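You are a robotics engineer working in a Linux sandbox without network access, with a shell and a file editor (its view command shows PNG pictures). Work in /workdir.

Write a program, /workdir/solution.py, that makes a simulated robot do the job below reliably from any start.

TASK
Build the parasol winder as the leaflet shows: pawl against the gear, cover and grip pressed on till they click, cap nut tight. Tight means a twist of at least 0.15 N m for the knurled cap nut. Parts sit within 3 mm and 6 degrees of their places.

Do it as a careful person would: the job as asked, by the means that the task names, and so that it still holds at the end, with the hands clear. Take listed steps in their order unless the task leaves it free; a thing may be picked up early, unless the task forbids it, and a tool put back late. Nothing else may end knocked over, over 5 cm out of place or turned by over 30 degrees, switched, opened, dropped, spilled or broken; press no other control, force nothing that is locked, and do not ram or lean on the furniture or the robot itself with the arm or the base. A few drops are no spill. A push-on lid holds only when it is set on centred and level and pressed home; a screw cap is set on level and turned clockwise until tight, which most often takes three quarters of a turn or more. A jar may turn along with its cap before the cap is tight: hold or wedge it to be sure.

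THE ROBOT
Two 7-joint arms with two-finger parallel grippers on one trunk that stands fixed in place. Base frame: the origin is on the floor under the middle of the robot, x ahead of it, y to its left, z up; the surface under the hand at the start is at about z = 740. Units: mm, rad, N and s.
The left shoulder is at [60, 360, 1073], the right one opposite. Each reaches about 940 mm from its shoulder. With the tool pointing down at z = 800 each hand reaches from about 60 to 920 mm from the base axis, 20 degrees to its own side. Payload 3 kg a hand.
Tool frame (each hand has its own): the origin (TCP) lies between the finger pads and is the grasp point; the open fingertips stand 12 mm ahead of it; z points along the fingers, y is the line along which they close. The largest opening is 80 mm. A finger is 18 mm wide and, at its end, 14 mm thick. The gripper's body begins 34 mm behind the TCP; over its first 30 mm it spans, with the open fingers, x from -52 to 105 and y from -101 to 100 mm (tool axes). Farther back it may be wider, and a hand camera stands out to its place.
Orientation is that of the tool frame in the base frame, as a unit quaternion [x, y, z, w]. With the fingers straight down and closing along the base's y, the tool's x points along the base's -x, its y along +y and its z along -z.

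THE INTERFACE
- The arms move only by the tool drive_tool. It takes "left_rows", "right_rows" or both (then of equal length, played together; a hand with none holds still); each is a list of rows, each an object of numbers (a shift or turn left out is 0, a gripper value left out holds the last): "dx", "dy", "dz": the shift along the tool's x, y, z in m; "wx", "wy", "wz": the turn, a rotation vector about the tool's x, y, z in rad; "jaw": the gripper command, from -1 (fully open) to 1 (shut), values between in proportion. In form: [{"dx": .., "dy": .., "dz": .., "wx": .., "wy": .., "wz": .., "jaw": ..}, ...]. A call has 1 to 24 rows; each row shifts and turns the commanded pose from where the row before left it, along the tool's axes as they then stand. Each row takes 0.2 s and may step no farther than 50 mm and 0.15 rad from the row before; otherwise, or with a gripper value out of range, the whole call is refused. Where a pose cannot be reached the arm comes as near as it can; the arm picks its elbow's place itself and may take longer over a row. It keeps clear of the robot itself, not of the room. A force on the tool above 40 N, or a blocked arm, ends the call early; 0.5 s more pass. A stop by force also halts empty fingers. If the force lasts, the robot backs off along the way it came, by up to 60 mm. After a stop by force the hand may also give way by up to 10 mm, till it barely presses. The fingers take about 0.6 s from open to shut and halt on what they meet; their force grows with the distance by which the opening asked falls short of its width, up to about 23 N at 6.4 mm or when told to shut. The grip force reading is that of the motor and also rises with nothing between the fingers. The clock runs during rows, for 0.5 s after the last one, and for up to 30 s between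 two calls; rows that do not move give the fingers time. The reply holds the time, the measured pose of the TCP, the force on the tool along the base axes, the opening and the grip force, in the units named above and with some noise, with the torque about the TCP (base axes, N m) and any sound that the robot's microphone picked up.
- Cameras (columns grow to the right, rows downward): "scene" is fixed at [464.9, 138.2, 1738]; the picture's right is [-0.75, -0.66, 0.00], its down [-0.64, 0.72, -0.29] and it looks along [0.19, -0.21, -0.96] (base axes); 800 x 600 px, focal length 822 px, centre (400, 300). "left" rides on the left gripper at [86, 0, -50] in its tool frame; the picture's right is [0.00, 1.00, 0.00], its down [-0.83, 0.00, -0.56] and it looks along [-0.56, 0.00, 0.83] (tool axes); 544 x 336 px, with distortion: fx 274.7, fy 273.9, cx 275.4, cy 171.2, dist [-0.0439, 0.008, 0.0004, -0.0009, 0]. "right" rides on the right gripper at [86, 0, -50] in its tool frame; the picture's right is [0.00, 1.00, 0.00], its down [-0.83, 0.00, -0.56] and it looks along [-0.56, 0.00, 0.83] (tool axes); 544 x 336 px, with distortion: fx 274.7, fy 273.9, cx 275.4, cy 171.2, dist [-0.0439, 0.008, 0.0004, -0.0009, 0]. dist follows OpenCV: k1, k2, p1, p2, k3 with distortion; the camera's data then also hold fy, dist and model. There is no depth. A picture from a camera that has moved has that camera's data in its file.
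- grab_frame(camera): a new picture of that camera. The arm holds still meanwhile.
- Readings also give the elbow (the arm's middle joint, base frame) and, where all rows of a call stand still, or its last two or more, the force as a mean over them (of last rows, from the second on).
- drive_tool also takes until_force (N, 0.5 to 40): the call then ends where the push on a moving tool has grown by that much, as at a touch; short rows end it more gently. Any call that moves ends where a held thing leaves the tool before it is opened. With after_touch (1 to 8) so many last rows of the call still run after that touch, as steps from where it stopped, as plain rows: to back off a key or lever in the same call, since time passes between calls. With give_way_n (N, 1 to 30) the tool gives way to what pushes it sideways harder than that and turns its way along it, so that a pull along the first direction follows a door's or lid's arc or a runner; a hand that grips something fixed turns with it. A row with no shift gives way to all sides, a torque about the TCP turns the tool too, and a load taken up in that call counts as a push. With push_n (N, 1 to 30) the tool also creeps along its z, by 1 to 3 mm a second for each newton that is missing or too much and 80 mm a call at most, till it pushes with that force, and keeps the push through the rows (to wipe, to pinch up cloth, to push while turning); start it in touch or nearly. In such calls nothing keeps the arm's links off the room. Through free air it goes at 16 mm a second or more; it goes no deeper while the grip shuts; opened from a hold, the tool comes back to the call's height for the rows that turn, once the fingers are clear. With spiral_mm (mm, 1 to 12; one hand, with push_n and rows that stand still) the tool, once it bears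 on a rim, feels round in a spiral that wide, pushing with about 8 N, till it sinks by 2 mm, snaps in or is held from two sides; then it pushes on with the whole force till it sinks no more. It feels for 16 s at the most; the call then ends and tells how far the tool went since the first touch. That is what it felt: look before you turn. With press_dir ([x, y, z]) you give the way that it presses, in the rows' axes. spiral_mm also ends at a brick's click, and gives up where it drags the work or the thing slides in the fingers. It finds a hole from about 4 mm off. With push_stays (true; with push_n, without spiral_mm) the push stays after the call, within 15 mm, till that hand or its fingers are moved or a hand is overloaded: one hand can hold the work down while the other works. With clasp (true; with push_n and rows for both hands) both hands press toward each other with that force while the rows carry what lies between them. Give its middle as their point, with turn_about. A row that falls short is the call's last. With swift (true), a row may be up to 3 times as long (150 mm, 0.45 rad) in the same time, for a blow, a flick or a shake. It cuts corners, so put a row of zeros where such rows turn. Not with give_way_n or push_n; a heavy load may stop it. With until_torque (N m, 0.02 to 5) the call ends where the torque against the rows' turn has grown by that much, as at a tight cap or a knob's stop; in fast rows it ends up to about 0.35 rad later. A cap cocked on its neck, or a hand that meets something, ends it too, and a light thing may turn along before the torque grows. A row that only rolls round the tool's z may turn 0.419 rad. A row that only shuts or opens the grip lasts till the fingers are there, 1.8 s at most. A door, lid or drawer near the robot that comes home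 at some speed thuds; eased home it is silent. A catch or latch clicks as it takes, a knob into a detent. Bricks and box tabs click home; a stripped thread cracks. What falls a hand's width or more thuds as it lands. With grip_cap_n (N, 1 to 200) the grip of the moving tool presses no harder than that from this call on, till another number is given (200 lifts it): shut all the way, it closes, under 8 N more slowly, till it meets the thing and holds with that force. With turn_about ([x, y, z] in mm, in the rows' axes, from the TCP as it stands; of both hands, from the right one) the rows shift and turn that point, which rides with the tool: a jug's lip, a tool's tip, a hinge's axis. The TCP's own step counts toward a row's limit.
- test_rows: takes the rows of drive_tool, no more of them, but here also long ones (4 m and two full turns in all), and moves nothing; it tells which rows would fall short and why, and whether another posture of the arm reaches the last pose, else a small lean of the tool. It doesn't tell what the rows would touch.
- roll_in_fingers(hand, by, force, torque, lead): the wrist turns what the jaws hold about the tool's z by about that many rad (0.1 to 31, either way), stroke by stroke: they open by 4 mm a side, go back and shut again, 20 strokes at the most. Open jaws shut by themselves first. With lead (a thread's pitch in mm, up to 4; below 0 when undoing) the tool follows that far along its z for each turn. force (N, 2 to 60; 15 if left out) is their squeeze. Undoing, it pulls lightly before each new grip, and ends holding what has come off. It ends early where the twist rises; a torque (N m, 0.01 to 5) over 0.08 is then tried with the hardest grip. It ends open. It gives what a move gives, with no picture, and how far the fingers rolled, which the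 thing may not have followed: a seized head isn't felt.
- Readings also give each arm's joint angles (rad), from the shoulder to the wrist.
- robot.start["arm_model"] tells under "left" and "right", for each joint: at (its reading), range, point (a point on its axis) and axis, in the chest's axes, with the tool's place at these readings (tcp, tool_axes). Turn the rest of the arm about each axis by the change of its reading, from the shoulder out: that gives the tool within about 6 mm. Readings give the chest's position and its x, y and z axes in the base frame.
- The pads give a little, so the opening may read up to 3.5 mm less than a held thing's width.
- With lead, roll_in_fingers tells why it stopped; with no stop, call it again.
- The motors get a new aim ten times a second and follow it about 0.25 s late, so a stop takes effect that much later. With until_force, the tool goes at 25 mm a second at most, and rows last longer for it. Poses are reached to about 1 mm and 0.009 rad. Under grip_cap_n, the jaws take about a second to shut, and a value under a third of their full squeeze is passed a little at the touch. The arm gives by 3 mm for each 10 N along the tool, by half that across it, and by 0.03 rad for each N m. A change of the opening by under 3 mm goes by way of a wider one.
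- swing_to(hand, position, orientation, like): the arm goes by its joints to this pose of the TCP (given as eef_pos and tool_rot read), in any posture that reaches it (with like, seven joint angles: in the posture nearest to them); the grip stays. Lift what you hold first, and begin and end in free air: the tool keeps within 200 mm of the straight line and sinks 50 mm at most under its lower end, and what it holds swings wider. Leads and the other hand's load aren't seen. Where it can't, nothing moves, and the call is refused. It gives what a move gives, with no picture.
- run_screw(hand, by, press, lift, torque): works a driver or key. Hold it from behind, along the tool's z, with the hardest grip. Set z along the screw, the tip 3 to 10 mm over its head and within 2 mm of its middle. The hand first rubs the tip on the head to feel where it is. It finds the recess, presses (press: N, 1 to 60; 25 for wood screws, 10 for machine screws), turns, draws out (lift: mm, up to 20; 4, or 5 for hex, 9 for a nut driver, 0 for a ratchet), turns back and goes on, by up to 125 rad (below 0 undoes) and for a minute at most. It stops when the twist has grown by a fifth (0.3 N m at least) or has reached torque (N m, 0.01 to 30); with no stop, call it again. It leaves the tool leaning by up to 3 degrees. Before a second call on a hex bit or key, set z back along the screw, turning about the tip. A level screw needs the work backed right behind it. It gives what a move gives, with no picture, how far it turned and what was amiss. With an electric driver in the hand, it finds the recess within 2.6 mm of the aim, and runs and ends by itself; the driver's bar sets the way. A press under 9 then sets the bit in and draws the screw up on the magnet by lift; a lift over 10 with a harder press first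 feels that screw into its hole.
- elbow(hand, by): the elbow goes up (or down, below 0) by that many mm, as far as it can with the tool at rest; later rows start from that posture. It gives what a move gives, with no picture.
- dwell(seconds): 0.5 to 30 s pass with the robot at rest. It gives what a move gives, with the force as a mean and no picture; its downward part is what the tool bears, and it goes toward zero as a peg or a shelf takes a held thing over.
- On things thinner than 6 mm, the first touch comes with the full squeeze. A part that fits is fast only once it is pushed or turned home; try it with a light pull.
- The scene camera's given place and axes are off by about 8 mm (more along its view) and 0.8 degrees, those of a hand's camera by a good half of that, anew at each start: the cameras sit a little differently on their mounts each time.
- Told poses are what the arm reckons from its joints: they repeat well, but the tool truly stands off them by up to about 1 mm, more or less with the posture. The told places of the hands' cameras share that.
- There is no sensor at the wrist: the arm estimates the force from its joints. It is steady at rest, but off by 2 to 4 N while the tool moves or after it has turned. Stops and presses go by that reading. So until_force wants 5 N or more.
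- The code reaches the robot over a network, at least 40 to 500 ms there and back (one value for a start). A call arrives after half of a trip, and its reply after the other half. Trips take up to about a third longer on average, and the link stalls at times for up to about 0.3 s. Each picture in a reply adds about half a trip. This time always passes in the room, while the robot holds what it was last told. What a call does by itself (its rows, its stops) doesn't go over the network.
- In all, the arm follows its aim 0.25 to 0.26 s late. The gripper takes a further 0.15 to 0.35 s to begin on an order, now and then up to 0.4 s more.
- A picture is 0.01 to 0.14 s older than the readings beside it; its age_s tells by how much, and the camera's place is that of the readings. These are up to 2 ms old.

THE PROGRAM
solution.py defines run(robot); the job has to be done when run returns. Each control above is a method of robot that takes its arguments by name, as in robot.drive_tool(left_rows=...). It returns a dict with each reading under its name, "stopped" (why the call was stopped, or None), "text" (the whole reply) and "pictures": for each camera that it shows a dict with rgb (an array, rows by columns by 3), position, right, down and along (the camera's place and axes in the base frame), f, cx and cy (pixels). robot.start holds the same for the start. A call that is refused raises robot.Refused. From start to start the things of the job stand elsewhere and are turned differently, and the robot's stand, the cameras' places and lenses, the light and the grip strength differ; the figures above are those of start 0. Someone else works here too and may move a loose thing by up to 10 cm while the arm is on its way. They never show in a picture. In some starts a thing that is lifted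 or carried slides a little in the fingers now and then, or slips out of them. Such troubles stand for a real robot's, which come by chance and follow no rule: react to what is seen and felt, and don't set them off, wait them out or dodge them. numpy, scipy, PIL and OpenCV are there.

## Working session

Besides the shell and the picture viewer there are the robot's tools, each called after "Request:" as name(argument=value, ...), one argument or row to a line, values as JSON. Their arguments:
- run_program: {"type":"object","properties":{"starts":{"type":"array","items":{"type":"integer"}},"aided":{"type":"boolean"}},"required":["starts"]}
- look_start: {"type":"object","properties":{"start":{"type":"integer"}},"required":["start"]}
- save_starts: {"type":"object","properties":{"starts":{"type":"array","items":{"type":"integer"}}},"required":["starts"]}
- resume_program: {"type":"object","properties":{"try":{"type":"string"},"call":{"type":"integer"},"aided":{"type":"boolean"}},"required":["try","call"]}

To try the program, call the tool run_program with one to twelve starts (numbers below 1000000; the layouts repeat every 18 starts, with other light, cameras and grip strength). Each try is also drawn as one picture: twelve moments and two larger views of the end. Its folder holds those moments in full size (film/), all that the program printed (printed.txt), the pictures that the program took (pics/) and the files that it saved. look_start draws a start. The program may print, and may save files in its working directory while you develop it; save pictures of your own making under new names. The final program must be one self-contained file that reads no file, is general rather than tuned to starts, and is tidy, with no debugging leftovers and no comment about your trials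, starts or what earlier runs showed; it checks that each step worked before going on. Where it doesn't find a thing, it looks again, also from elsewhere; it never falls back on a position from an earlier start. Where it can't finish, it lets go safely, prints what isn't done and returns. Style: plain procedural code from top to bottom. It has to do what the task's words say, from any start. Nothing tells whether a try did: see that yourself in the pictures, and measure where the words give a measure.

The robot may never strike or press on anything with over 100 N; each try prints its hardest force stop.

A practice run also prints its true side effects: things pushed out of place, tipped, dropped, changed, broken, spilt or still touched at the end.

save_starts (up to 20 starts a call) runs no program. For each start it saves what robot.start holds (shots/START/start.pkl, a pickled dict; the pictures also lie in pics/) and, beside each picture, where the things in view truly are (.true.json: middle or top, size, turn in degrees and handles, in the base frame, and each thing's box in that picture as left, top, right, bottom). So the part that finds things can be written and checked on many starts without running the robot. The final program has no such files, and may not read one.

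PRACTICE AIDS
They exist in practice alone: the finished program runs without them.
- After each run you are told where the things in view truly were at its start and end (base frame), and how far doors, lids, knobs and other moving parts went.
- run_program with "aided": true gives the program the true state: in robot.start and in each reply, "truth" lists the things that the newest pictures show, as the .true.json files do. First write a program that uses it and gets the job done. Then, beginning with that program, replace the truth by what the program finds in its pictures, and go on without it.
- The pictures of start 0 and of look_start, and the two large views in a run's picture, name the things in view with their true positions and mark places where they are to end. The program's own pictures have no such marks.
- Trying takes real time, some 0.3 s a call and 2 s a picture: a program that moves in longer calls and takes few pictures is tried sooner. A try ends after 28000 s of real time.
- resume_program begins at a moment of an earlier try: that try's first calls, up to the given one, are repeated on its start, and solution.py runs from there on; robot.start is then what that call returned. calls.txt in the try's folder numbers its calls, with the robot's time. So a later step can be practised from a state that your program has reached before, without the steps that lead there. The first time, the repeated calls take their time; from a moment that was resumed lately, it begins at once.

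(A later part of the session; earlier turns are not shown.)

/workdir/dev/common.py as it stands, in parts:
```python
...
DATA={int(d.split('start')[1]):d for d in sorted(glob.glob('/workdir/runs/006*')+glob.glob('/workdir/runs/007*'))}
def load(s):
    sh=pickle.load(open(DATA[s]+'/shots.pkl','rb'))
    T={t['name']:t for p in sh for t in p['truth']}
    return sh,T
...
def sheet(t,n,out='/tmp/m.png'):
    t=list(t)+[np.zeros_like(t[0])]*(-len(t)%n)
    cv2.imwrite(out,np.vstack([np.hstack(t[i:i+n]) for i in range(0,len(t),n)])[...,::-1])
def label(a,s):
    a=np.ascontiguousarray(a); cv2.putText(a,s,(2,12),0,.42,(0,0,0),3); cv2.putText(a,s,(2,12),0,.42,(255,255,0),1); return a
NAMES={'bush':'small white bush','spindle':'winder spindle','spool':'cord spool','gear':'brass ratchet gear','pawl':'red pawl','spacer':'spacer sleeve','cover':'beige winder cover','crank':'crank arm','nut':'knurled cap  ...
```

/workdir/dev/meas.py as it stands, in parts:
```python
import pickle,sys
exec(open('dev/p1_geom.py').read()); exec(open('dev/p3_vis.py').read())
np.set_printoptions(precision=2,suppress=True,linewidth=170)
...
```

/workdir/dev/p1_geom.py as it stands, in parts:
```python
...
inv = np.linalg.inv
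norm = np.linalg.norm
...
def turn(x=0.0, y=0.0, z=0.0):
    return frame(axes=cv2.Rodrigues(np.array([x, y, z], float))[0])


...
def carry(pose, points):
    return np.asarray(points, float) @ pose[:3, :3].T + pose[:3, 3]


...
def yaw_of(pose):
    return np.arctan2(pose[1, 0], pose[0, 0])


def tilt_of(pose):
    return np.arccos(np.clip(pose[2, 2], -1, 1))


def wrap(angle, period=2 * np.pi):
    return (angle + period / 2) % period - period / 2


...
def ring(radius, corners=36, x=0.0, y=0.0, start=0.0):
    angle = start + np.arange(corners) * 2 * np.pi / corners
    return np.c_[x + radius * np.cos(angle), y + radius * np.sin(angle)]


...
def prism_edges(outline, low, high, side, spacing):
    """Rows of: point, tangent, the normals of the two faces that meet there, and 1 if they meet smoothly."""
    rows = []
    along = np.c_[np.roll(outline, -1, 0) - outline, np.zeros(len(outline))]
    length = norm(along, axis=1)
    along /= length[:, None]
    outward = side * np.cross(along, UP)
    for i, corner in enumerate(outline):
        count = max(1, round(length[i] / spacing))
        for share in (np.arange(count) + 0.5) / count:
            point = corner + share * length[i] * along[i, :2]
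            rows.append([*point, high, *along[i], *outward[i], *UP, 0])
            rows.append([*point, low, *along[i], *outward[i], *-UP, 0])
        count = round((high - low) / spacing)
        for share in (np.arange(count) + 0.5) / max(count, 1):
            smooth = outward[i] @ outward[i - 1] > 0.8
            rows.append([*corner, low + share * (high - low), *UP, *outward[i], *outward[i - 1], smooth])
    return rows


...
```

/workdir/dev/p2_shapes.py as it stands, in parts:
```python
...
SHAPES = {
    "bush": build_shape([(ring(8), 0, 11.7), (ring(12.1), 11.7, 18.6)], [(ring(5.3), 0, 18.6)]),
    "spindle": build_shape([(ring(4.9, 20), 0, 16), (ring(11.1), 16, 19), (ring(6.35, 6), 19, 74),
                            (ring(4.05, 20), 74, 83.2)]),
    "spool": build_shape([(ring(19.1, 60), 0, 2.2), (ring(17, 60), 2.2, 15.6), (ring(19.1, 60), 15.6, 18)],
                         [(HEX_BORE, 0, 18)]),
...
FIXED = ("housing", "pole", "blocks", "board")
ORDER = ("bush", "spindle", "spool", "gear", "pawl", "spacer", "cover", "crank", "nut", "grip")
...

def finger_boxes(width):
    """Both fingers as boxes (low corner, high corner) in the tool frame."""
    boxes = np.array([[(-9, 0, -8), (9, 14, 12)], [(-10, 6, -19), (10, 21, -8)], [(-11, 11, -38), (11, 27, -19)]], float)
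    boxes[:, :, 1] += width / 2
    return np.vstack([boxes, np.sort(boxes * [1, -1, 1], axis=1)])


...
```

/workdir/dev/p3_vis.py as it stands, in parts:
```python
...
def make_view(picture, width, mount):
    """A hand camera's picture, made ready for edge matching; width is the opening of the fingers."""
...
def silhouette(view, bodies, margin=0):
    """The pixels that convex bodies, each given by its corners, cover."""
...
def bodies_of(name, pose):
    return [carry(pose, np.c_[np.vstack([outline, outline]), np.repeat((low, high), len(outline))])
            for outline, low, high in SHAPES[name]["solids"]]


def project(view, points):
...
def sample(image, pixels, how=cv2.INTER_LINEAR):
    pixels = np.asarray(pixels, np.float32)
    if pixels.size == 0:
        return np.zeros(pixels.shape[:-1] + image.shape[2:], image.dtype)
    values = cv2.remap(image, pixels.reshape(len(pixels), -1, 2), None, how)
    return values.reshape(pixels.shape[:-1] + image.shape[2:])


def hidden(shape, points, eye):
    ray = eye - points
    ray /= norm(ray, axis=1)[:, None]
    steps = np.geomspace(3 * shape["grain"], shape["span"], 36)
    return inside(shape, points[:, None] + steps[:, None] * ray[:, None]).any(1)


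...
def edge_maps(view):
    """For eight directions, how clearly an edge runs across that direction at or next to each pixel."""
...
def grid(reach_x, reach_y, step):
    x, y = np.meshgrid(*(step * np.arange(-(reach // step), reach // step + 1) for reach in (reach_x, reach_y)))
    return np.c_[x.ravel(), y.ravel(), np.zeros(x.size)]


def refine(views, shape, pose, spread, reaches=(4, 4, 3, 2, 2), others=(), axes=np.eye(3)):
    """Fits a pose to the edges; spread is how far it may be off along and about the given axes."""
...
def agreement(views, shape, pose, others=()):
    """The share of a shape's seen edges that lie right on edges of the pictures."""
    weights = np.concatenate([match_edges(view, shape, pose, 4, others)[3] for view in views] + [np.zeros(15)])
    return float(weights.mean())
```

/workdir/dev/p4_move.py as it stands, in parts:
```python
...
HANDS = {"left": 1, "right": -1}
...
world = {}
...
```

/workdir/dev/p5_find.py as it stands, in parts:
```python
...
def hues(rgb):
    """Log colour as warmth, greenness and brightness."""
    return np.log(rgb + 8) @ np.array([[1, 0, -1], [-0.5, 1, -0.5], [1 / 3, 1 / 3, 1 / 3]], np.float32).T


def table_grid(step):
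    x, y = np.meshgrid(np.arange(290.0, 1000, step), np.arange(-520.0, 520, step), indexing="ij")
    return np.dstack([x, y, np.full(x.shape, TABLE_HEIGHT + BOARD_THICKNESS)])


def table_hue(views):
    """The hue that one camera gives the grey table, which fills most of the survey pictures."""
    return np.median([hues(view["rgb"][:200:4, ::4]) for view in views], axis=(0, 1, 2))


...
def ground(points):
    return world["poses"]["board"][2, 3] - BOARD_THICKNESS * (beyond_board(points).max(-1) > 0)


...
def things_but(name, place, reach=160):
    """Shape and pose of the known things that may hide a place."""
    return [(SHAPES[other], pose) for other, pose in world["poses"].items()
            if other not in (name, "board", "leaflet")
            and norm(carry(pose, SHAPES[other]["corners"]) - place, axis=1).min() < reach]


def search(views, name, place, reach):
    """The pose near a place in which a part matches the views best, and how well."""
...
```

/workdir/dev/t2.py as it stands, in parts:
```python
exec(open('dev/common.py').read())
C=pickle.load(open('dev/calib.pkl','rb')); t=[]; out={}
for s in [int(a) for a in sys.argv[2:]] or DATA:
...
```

View /tmp/mB.png

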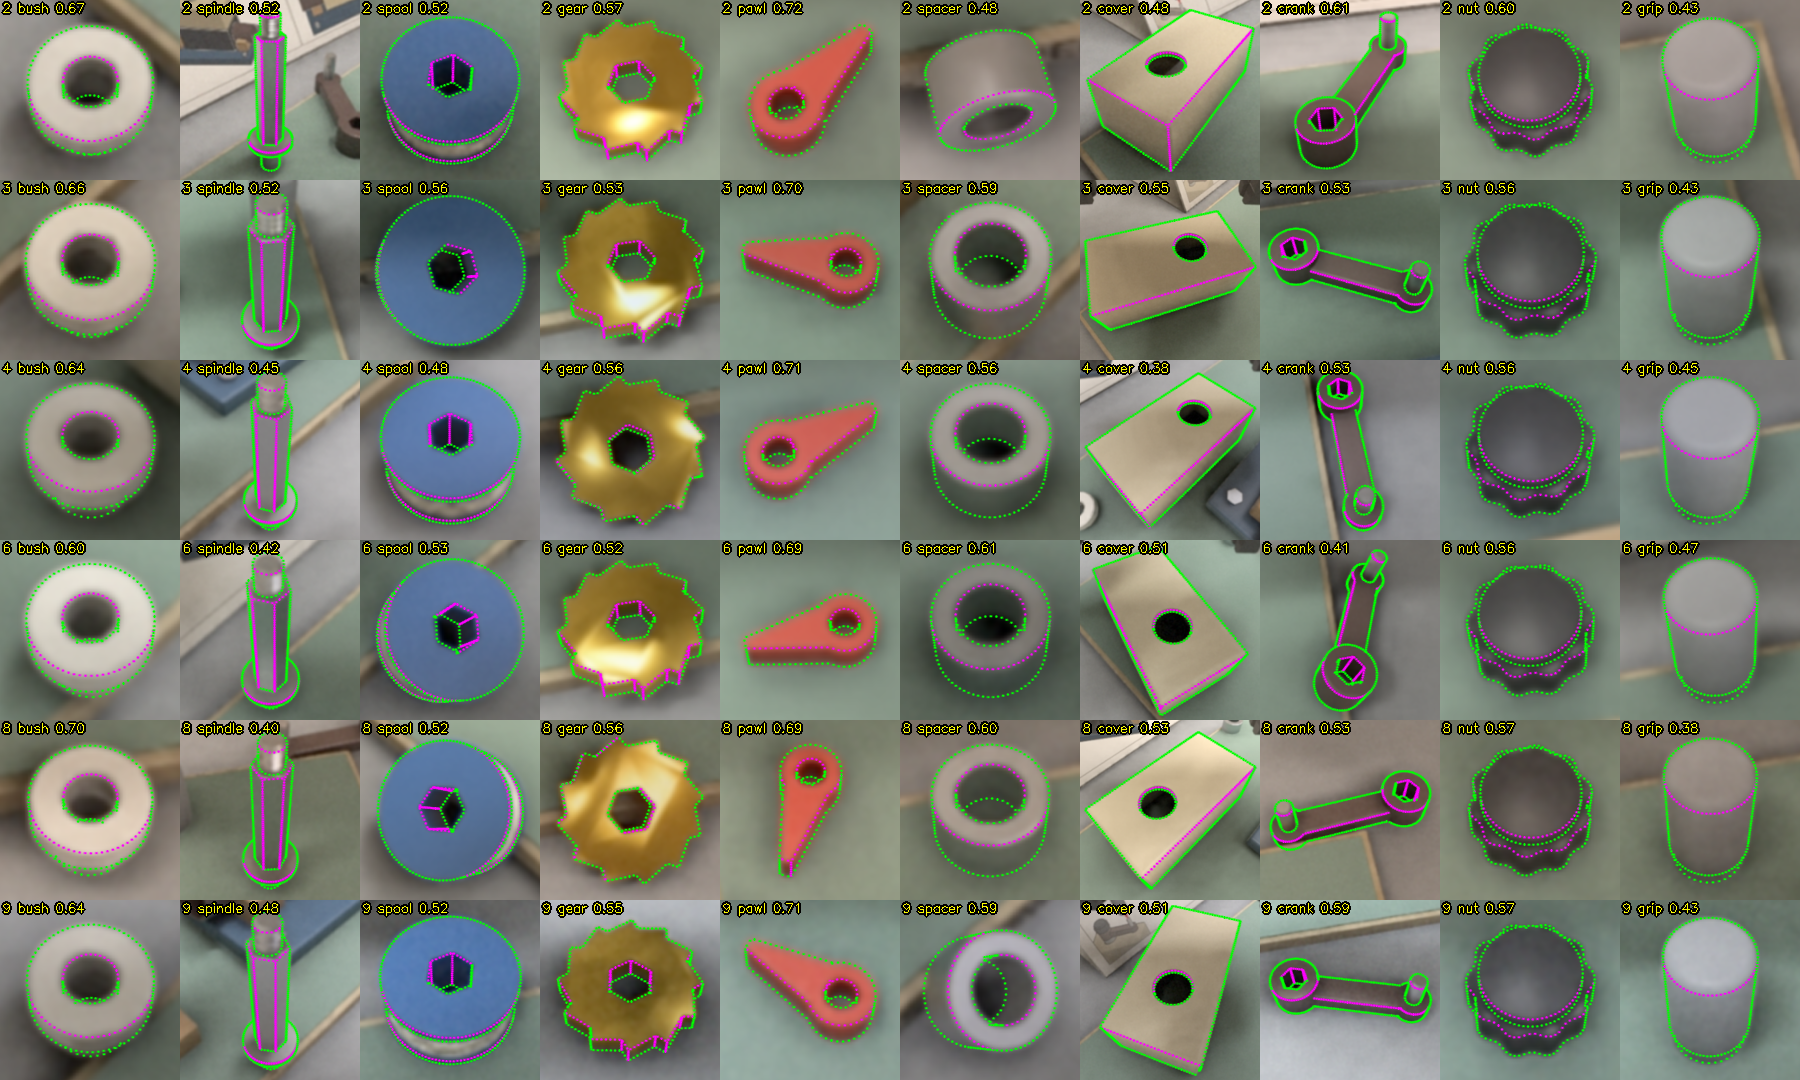

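```bash
cd /workdir; export OMP_NUM_THREADS=1 OPENBLAS_NUM_THREADS=1; 
python3 - <<'E'
s=open('dev/p1_geom.py').read()
s=s.replace("count = round((high - low) / spacing)\n","count = round((high - low) / spacing) if side > 0 else 0\n")
open('dev/p1_geom.py','w').write(s)
s=open('dev/p2_shapes.py').read()
s=s.replace("(ring(19.1, 60), 0, 2.2), (ring(17, 60), 2.2, 15.6), (ring(19.1, 60), 15.6, 18)","(ring(19.1, 90), 0, 2.2), (ring(17, 90), 2.2, 15.6), (ring(19.1, 90), 15.6, 18)")
open('dev/p2_shapes.py','w').write(s)
E
cat > /tmp/a.py <<'E'
exec(open('dev/common.py').read())
C=pickle.load(open('dev/calib.pkl','rb')); P={**pickle.load(open('dev/partsA.pkl','rb')),**pickle.load(open('dev/partsB.pkl','rb'))}
col={n:[] for n in ORDER}; col2={n:[] for n in ORDER}; ag={n:[] for n in ORDER}; t=[]
for s in DATA:
    sh,T=load(s); M,H,L=C[s]
    world['poses']={n:H for n in FIXED}
    vs=[make_view(p,p['w'],M[p['hand']]) for p in sh if p['tag']==NAMES['spool']]
    r=[]
    for d in (-.15,.15):
        Q=refine(vs,SHAPES['spool'],P[s]['spool']@turn(z=d),(1,1,1,.003,.003,.3),(5,4,4,3,3,2))
        z=Q[:3,2]; Q=Q if tilt_of(Q)<.02 else Q
        r.append(np.degrees(wrap(yaw_of(Q)-np.radians(T[NAMES['spool']]['yaw']),np.pi/3)))
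    print(s,np.array(r),round(np.degrees(tilt_of(Q))))
    sv=[dict(make_view(p,p['w'],M[p['hand']]),hand=p['hand']) for p in sh if p['tag']=='survey']
    world['grey']={h:table_hue([v for v in sv if v['hand']==h]) for h in HANDS}
    for n in ORDER:
        c=carry(P[s][n],SHAPES[n]['middle'])
        v=[v for v in sv if sample(v['free'],project(v,c[None]),cv2.INTER_NEAREST)[0]]
        v=sorted(v,key=lambda v:norm(v['pose'][:3,3]-c))[:4]
        col[n].append(np.median(np.vstack([hues(w['rgb'][silhouette(w,bodies_of(n,P[s][n]))*w['free']>0])-world['grey'][w['hand']] for w in v]),0))
        ag[n].append(agreement(v,SHAPES[n],P[s][n],things_but(n,c,60)))
        v=[dict(make_view(p,p['w'],M[p['hand']]),hand=p['hand']) for p in sh if p['tag']==NAMES[n]]
        col2[n].append(np.median(np.vstack([hues(w['rgb'][silhouette(w,bodies_of(n,P[s][n]))*w['free']>0])-world['grey'][w['hand']] for w in v]),0))
    cells=table_grid(3); cells[...,2]=ground(cells)+7
    busy,seen=np.zeros(cells.shape[:2]),np.zeros(cells.shape[:2])
    for v in sv:
        known=silhouette(v,sum([bodies_of(n,H) for n in FIXED[:3]],[])+bodies_of('leaflet',L),3)
        e=np.array([cv2.blur(m*(1-known),(15,15)) for m in edge_maps(v)],float)/255
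        e=np.sqrt(e[:4]*e[4:]).mean(0)
        px=project(v,cells); f=sample(v['free']*(1-known),px,cv2.INTER_NEAREST)*(px[...,1]<260)
        busy+=f*sample(e,px); seen+=f
    a=np.clip(busy/(seen+.5)*1200,0,255).astype('u1'); a=np.dstack([a,a,np.where(seen>0,a,90)]).astype('u1')
    for n in ORDER:
        c=carry(P[s][n],SHAPES[n]['middle']); cv2.circle(a,(int((c[1]+520)/3),int((c[0]-290)/3)),1,(255,0,0),-1)
    t.append(label(cv2.resize(a[::-1,::-1],None,fx=1.3,fy=1.3),str(s)))
sheet(t,4)
for n in ORDER: print(n,np.mean(col[n],0),np.std(col[n],0),'close',np.mean(col2[n],0),np.std(col2[n],0),np.array(ag[n]))
E
python3 /tmp/a.py
```

```text
0 [-1.    1.91] 0
2 [-1.03  0.71] 0
5 [-9.42  5.28] 27
1 [-1.76 -0.16] 0
13 [-3.49  0.57] 0
16 [-5.7   7.26] 0
17 [-0.99  1.  ] 0
3 [-4.9  13.23] 27
4 [-9.37  0.57] 0
6 [-12.7    5.47] 24
8 [-9.81  5.12] 29
9 [-0.68  0.3 ] 0
bush [0.08 0.02 0.21] [0.01 0.01 0.1 ] close [0.11 0.02 0.13] [0.02 0.01 0.15] [0.35 0.47 0.42 0.38 0.44 0.48 0.5  0.45 0.39 0.41 0.47 0.34]
spindle [ 0.01  0.04 -0.28] [0.01 0.03 0.08] close [ 0.04  0.03 -0.43] [0.02 0.03 0.08] [0.37 0.38 0.39 0.35 0.34 0.33 0.3  0.44 0.27 0.31 0.41 0.23]
spool [-0.74 -0.02 -0.26] [0.08 0.01 0.09] close [-0.81 -0.02 -0.46] [0.04 0.01 0.1 ] [0.45 0.53 0.43 0.45 0.41 0.4  0.48 0.46 0.43 0.43 0.38 0.47]
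gear [ 1.06  0.3  -0.49] [0.08 0.03 0.13] close [ 1.25  0.36 -0.66] [0.04 0.01 0.07] [0.33 0.44 0.34 0.44 0.32 0.38 0.26 0.43 0.38 0.34 0.38 0.38]
pawl [ 1.01 -0.33 -0.48] [0.04 0.01 0.06] close [ 1.1  -0.37 -0.56] [0.04 0.01 0.08] [0.41 0.52 0.39 0.59 0.58 0.44 0.44 0.53 0.45 0.39 0.52 0.47]
spacer [ 0.01  0.02 -0.24] [0.03 0.03 0.09] close [ 0.04  0.01 -0.37] [0.04 0.02 0.14] [0.43 0.4  0.31 0.36 0.22 0.35 0.35 0.42 0.39 0.35 0.46 0.4 ]
cover [0.28 0.05 0.17] [0.01 0.   0.04] close [ 0.32  0.06 -0.07] [0.01 0.   0.08] [0.44 0.44 0.41 0.42 0.44 0.41 0.46 0.4  0.41 0.49 0.46 0.44]
crank [ 0.21 -0.03 -0.6 ] [0.02 0.01 0.11] close [ 0.24 -0.04 -0.82] [0.02 0.01 0.12] [0.41 0.51 0.48 0.52 0.43 0.52 0.4  0.46 0.45 0.28 0.38 0.46]
nut [-0.    0.01 -0.86] [0.01 0.01 0.07] close [ 0.02  0.   -1.04] [0.01 0.   0.03] [0.43 0.45 0.39 0.46 0.46 0.52 0.41 0.43 0.42 0.41 0.44 0.36]
grip [-0.01  0.01 -0.23] [0.01 0.01 0.06] close [ 0.01 -0.   -0.3 ] [0.01 0.   0.08] [0.39 0.45 0.37 0.38 0.36 0.37 0.4  0.37 0.41 0.29 0.41 0.29]
```

View /tmp/m.png

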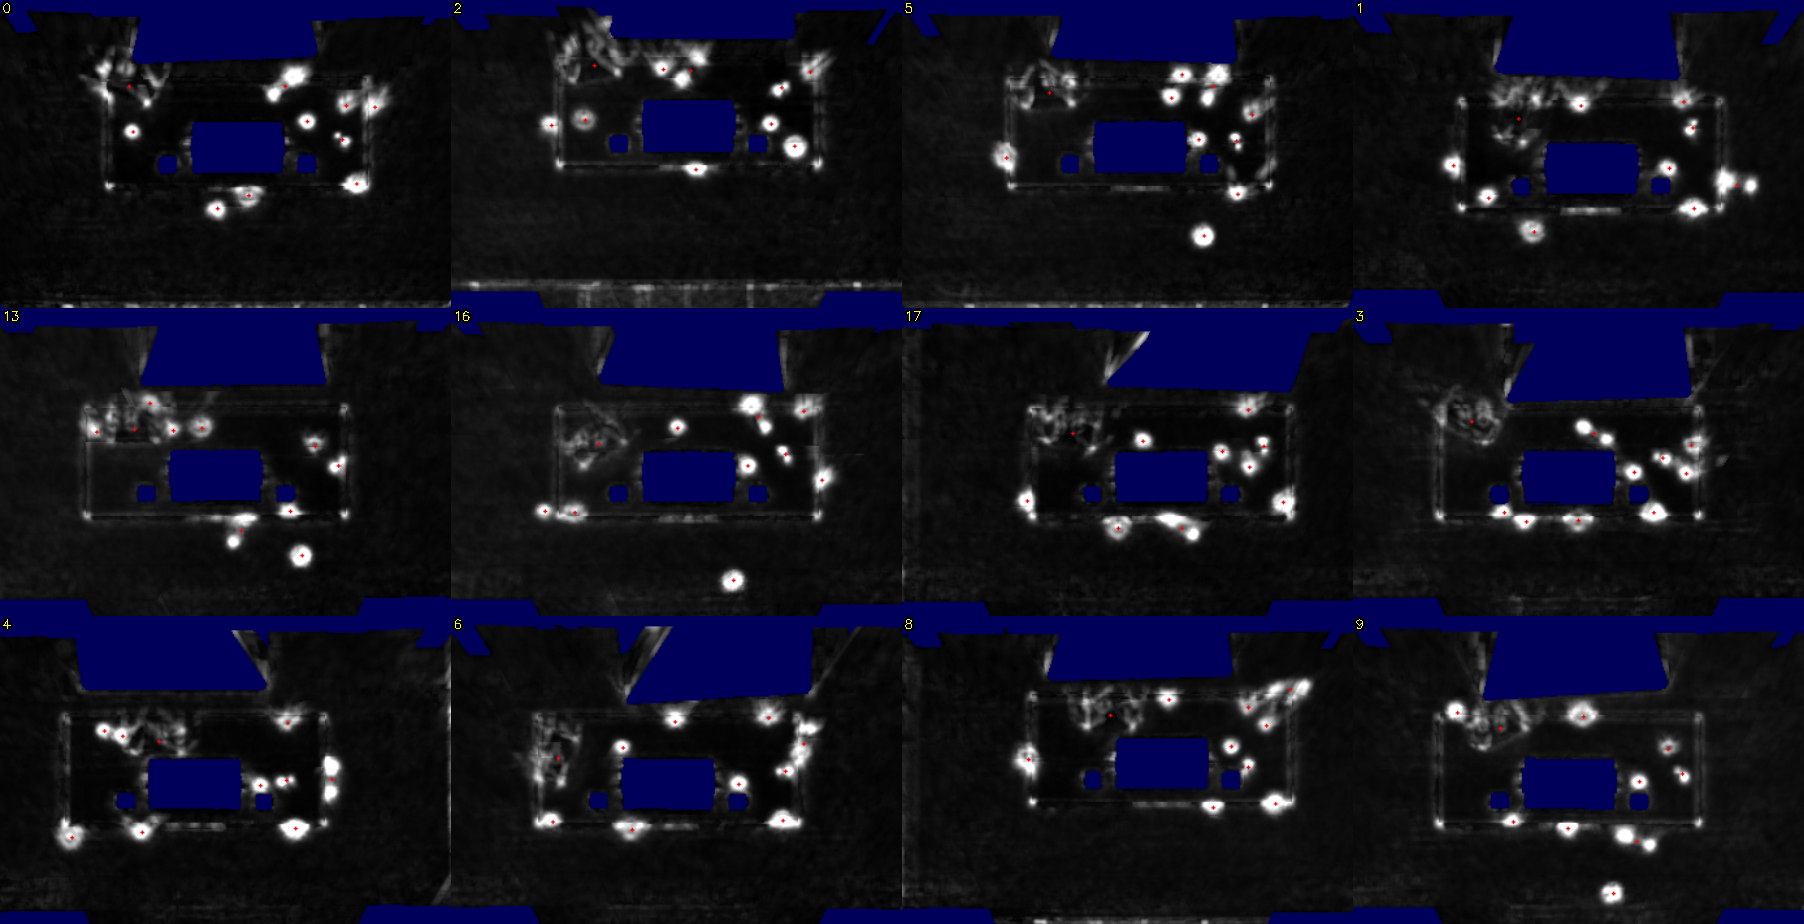

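```bash
cd /workdir; export OMP_NUM_THREADS=1 OPENBLAS_NUM_THREADS=1; 
python3 - <<'E'
s=open('dev/p2_shapes.py').read()
s=s.replace('''

def finger_boxes''','''# Warmth, greenness and brightness against the grey table.
COLOURS = {"cover": (0.3, 0.05, 0.05), "spool": (-0.78, -0.02, -0.35), "gear": (1.15, 0.33, -0.55),
           "pawl": (1.05, -0.35, -0.5), "crank": (0.22, -0.03, -0.7), "nut": (0, 0, -0.95), "bush": (0.09, 0.02, 0.17),
           "spindle": (0.02, 0.03, -0.35), "grip": (0, 0, -0.26), "spacer": (0.02, 0.02, -0.3)}


def finger_boxes''',1)
open('dev/p2_shapes.py','w').write(s)
E
cat >> dev/p5_find.py <<'E'


def colour_fit(name, hue):
    leeway = np.array([0.09, 0.06, 0.3]) + 0.25 * np.abs(COLOURS[name]) * (1, 1, 0)
    return np.exp(-0.5 * (((hue - COLOURS[name]) / leeway) ** 2).sum(-1))


def colour_of(views, name, pose):
    covered = [hues(view["rgb"][silhouette(view, bodies_of(name, pose)) * view["free"] > 0])
               - world["grey"][view["hand"]] for view in views]
    return np.median(np.vstack(covered + [np.full(3, 9)]), axis=0)


def likely_places(views, name, count):
    """Places where the views show the part's colour and, but for the plain cover, edges that run all ways."""
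    cells = table_grid(3)
    cells[..., 2] = ground(cells) + min(SHAPES[name]["middle"][2] * 1.3, 25)
    known = [body for other, pose in world["poses"].items() if other not in (name, "board")
             for body in bodies_of(other, pose)]
    merit, seen = np.zeros(cells.shape[:2]), np.full(cells.shape[:2], 0.5)
    for view in views:
        unknown = view["free"] * (1 - silhouette(view, known, 3))
        fit = cv2.blur(unknown * colour_fit(name, hues(view["rgb"]) - world["grey"][view["hand"]]), (13, 13))
        if name != "cover":
            edges = np.array([cv2.blur(edge * unknown, (17, 17)) for edge in edge_maps(view)], np.float32) / 255
            fit *= (edges[:4] * edges[4:]).mean(0)
        pixels = project(view, cells)
        merit += sample(fit * unknown, pixels)
        seen += sample(unknown, pixels, cv2.INTER_NEAREST)
    merit = ndimage.gaussian_filter(merit / seen, np.ptp(SHAPES[name]["corners"][:, 0]) / 9)
    peaks = (merit == ndimage.maximum_filter(merit, 7)) & (merit > 0.15 * merit.max())
    return cells[peaks][np.argsort(-merit[peaks])[:count]]


def best_views(views, name, place):
    """The nearest views that show a place."""
    def shows(view):
        blocked = any(hidden(shape, carry(inv(pose), [place]), carry(inv(pose), view["pose"][:3, 3]))[0]
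                      for shape, pose in things_but(name, place, 80))
        return not blocked and sample(view["free"], project(view, place + grid(8, 8, 8)), cv2.INTER_NEAREST).all()
    return sorted(filter(shows, views), key=lambda view: norm(view["pose"][:3, 3] - place))[:4]


def detect(views, name):
    """A part's pose anywhere in the views, or None."""
    best, found = 0.17, None
    for place in likely_places(views, name, 4):
        near = best_views(views, name, place)
        if near:
            score, pose = search(near, name, place, 8 + SHAPES[name]["span"] // 7)
            world['log'].append((name,round(score,2),round(colour_fit(name, colour_of(near, name, pose)),2)))
            score *= colour_fit(name, colour_of(near, name, pose)) ** 0.3
            if score > best:
                best, found = score, pose
    return found
E
cat > dev/t3.py <<'E'
exec(open('dev/common.py').read())
C=pickle.load(open('dev/calib.pkl','rb')); P={**pickle.load(open('dev/partsA.pkl','rb')),**pickle.load(open('dev/partsB.pkl','rb'))}
for s in [int(a) for a in sys.argv[2:]] or DATA:
    sh,T=load(s); M,H,L=C[s]
    world['poses']={n:H for n in FIXED}; world['poses']['leaflet']=L
    sv=[dict(make_view(p,p['w'],M[p['hand']]),hand=p['hand']) for p in sh if p['tag']=='survey']
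    world['grey']={h:table_hue([v for v in sv if v['hand']==h]) for h in HANDS}
    vs=[make_view(p,p['w'],M[p['hand']]) for p in sh if p['tag']==NAMES['spool']]
    Q=P[s]['spool']; r=[]
    for v in vs:
        tone=np.log(sample(v['rgb'],project(v,carry(Q,np.c_[ring(6.2,120),np.full(120,18)])))[:,2]+10)
        r.append(np.degrees(wrap(yaw_of(Q@turn(z=np.angle(-(tone*np.exp(6j*np.arange(120)*np.pi/60)).sum())/6))-np.radians(T[NAMES['spool']]['yaw']),np.pi/3)))
    print(s,'zspool',np.array(r),round(np.degrees(tilt_of(Q))))
    for n in COLOURS:
        t0=time.time(); world['log']=[]
        Q=detect(sv,n)
        if Q is not None: world['poses'][n]=Q
        e=None if Q is None else norm(Q[:3,3]-P[s][n][:3,3]).round(1)
        print(s,n,e,'BAD' if e is None or e>3 else '',' '.join(f'{a}/{b}' for _,a,b in world['log']),'t',round(time.time()-t0),flush=True)
E
python3 dev/t3.py A 0 5 1 13 16 17 > /tmp/A.txt 2>&1 & python3 dev/t3.py B 2 3 4 6 8 9 > /tmp/B.txt 2>&1; wait; cat /tmp/A.txt /tmp/B.txt | sort -k2,2 -s
```

```text
0 bush 3.3 BAD 0.49/0.94 0.32/0.29 0.24/0.13 0.23/0.11 t 2
5 bush 1.9  0.49/0.89 0.25/0.3 0.22/0.37 0.19/0.21 t 2
1 bush 2.1  0.59/0.91 0.26/0.35 0.25/0.21 0.22/0.26 t 2
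13 bush 1.6  0.55/0.98 0.26/0.11 0.21/0.66 t 2
16 bush 1.1  0.55/0.87 0.24/0.35 0.25/0.49 0.23/0.13 t 3
17 bush 0.8  0.29/0.42 0.58/0.96 0.21/0.17 0.2/0.61 t 2
2 bush 1.7  0.59/0.91 0.22/0.38 0.29/0.08 0.27/0.07 t 2
3 bush 1.5  0.55/0.86 0.3/0.29 0.25/0.1 0.23/0.11 t 3
4 bush 1.9  0.53/0.99 0.25/0.19 0.4/0.15 0.21/0.66 t 2
6 bush 2.0  0.51/0.98 0.22/0.19 0.23/0.15 0.19/0.08 t 3
8 bush 1.6  0.61/0.83 0.32/0.06 0.21/0.06 0.18/0.12 t 3
9 bush 2.2  0.48/0.98 0.4/0.42 0.22/0.26 0.19/0.77 t 3
0 cover 0.7  0.49/0.95 0.14/0.16 0.05/0.19 0.06/0.14 t 41
5 cover 0.7  0.47/0.98 0.13/0.11 0.12/0.13 0.2/0.27 t 31
1 cover 0.8  0.46/0.96 0.18/0.2 0.06/0.18 0.17/0.18 t 31
13 cover 0.8  0.47/0.87 0.19/0.16 0.08/0.14 0.04/0.18 t 40
16 cover 0.2  0.44/0.91 0.16/0.17 0.1/0.13 0.19/0.17 t 36
17 cover 1.2  0.55/0.96 0.07/0.53 0.13/0.16 0.13/0.17 t 42
2 cover 0.7  0.48/0.81 0.09/0.19 0.11/0.15 0.11/0.15 t 63
3 cover 1.7  0.49/0.92 0.15/0.37 0.12/0.18 0.04/0.18 t 35
4 cover 1.2  0.49/0.89 0.25/0.52 0.18/0.47 0.15/0.41 t 13
6 cover 0.8  0.51/0.88 0.05/0.18 0.15/0.17 0.04/0.16 t 19
8 cover 0.9  0.49/0.92 0.13/0.53 0.07/0.49 0.08/0.07 t 32
9 cover 0.8  0.46/0.86 0.2/0.28 0.05/0.16 0.15/0.17 t 44
0 crank 2.1  0.5/0.99 0.2/0.12 t 14
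5 crank 1.7  0.51/0.98 0.2/0.04 0.15/0.27 0.15/0.67 t 13
1 crank 0.9  0.52/0.95 0.2/0.29 0.22/0.03 t 19
13 crank 2.7  0.5/0.47 0.18/0.06 0.18/0.31 0.15/0.15 t 21
16 crank 1.0  0.58/0.99 0.21/0.03 0.21/0.02 0.17/0.19 t 19
17 crank 0.4  0.4/0.84 0.16/0.11 0.17/0.02 0.2/0.06 t 27
2 crank 1.1  0.53/0.8 0.18/0.03 0.15/0.7 0.19/0.66 t 10
3 crank 0.6  0.57/0.88 0.31/0.08 0.21/0.02 0.23/0.06 t 18
4 crank 1.1  0.53/0.93 0.19/0.0 0.22/0.11 t 15
6 crank 0.7  0.36/0.9 0.16/0.05 0.2/0.03 t 18
8 crank 1.2  0.44/0.96 0.29/0.02 0.16/0.54 t 19
9 crank 0.9  0.52/0.69 0.17/0.08 0.2/0.04 0.18/0.01 t 25
0 gear 1.6  0.44/0.93 t 2
5 gear 1.9  0.44/0.68 t 1
1 gear 0.4  0.44/0.96 t 1
13 gear 2.0  0.46/0.93 t 1
16 gear 0.5  0.48/0.66 t 1
17 gear 2.3  0.41/0.9 t 1
2 gear 1.3  0.51/0.92 t 1
3 gear 1.1  0.48/0.93 t 1
4 gear 0.9  0.38/0.98 t 1
6 gear 2.2  0.44/0.89 t 1
8 gear 1.3  0.44/0.9 t 1
9 gear 1.8  0.54/0.41 t 1
0 grip 1.6  0.46/0.96 0.21/0.15 0.33/0.05 0.17/0.76 t 2
5 grip 1.7  0.41/0.9 0.28/0.68 0.24/0.84 0.3/0.26 t 3
1 grip 0.8  0.19/0.75 0.42/0.92 0.2/0.18 0.16/0.83 t 2
13 grip 1.3  0.44/0.93 0.22/0.83 0.28/0.4 0.24/0.18 t 2
16 grip 1.7  0.48/0.97 0.19/0.55 0.39/0.2 0.16/0.59 t 3
17 grip 1.8  0.22/0.85 0.47/0.98 0.2/0.31 0.14/0.71 t 2
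2 grip 1.2  0.2/0.88 0.5/0.98 t 1
3 grip 1.7  0.51/0.95 0.25/0.74 0.34/0.16 0.18/0.31 t 2
4 grip 0.4  0.42/0.92 0.21/0.15 0.2/0.95 0.17/0.55 t 3
6 grip 2.3  0.42/0.98 0.23/0.13 0.28/0.06 0.33/0.94 t 2
8 grip 1.8  0.47/0.95 0.19/0.71 0.32/0.06 0.1/0.75 t 2
9 grip 1.3  0.35/0.8 0.37/0.95 0.14/0.49 0.17/0.41 t 2
0 nut 1.5  0.48/0.95 0.29/0.18 0.24/0.16 t 2
5 nut 1.4  0.46/0.86 0.22/0.05 0.25/0.02 0.21/0.16 t 3
1 nut 1.2  0.49/0.89 0.33/0.04 0.22/0.08 t 3
13 nut 0.9  0.51/0.92 0.25/0.06 0.2/0.1 t 3
16 nut 0.6  0.53/0.81 0.29/0.02 0.23/0.1 0.32/0.05 t 3
17 nut 1.4  0.46/0.95 0.29/0.04 0.21/0.1 t 2
2 nut 1.8  0.55/0.97 0.24/0.04 0.27/0.16 t 2
3 nut 1.2  0.51/0.77 0.29/0.09 0.33/0.01 t 3
4 nut 0.8  0.45/0.93 0.25/0.1 0.4/0.08 0.22/0.08 t 3
6 nut 1.7  0.52/0.9 0.23/0.13 t 2
8 nut 1.7  0.53/0.95 0.23/0.28 0.37/0.0 t 3
9 nut 2.3  0.47/0.8 0.36/0.05 0.17/0.25 t 2
0 pawl 1.4  0.53/0.97 t 1
5 pawl 1.8  0.52/0.7 t 1
1 pawl 0.4  0.62/0.97 t 1
13 pawl 0.8  0.65/0.99 t 1
16 pawl 1.6  0.56/0.94 t 1
17 pawl 0.9  0.51/0.97 t 1
2 pawl 2.3  0.62/0.98 t 1
3 pawl 1.3  0.59/0.96 t 1
4 pawl 2.1  0.6/0.95 t 1
6 pawl 2.4  0.54/0.94 t 1
8 pawl 1.4  0.56/0.88 t 1
9 pawl 1.6  0.52/0.89 t 1
0 spacer 1.4  0.54/0.85 0.44/0.87 0.43/0.56 0.2/0.05 t 1
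5 spacer 713.0 BAD 0.35/0.79 0.32/0.93 0.25/0.54 0.43/0.86 t 2
1 spacer 2.3  0.45/0.85 0.19/0.08 0.22/0.2 0.24/0.66 t 1
13 spacer 2.3  0.34/0.79 0.15/0.45 0.33/0.24 0.23/0.21 t 2
16 spacer 2.2  0.41/0.73 0.22/0.1 0.17/0.91 0.27/0.05 t 2
17 spacer 2.2  0.44/0.88 0.18/0.68 t 1
2 spacer 13.2 BAD 0.4/0.88 t 1
3 spacer 1.1  0.49/0.89 0.36/0.56 0.22/0.07 0.28/0.27 t 2
4 spacer 2.9  0.56/0.81 0.29/0.0 0.22/0.93 0.3/0.01 t 2
6 spacer 1.9  0.44/0.87 0.27/0.51 0.25/0.19 0.21/0.69 t 3
8 spacer 0.9  0.5/0.88 0.45/0.66 0.19/0.3 0.26/0.78 t 1
9 spacer 1.4  0.45/0.83 0.18/0.66 0.25/0.18 0.25/0.34 t 2
0 spindle 0.4  0.38/0.94 0.1/0.66 0.19/0.27 0.38/0.71 t 7
5 spindle 0.7  0.44/0.74 0.16/0.47 0.16/0.43 0.34/0.71 t 7
1 spindle 1.0  0.17/0.66 0.44/0.96 0.14/0.87 0.17/0.69 t 9
13 spindle 0.8  0.16/0.5 0.1/0.4 0.18/0.88 0.37/0.92 t 7
16 spindle 1.5  0.48/0.81 0.14/0.8 0.19/0.23 0.19/0.41 t 9
17 spindle 2.2  0.15/0.61 0.4/0.55 0.14/0.83 0.17/0.55 t 8
2 spindle 2.6  0.21/0.71 0.18/0.47 0.49/0.78 t 8
3 spindle 1.2  0.17/0.35 0.5/0.88 0.24/0.76 0.21/0.26 t 9
4 spindle 1.3  0.37/0.84 0.14/0.69 0.14/0.5 0.22/0.15 t 7
6 spindle 1.2  0.37/0.89 0.14/0.79 0.17/0.17 0.26/0.03 t 9
8 spindle 1.5  0.11/0.97 0.46/0.66 0.15/0.32 0.42/0.66 t 6
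9 spindle 1.3  0.36/0.83 0.2/0.84 0.13/0.11 0.08/0.46 t 9
0 spool 1.2  0.55/0.58 t 2
5 spool 2.8  0.51/0.95 t 2
1 spool 1.4  0.51/0.81 t 1
13 spool 1.7  0.52/0.96 t 2
16 spool 1.1  0.43/0.86 t 2
17 spool 1.6  0.53/0.88 t 2
2 spool 0.8  0.56/0.96 t 1
3 spool 1.4  0.45/0.84 t 2
4 spool 1.7  0.52/0.96 t 2
6 spool 1.8  0.43/0.88 t 2
8 spool 3.4 BAD 0.44/0.85 t 2
9 spool 2.2  0.52/0.85 t 3
0 zspool [0.46 0.62] 0
5 zspool [-0.34 -1.95] 27
1 zspool [-0.31  0.24] 0
13 zspool [ 0.31 -0.08] 0
16 zspool [ 0.54 -0.02] 0
17 zspool [0.53 0.11] 0
2 zspool [0.16 0.17] 0
3 zspool [5.24 4.04] 27
4 zspool [ 0.39 -0.27] 0
6 zspool [4.69 4.41] 24
8 zspool [ 0.48 -0.45] 29
9 zspool [-0.26 -0.03] 0
```

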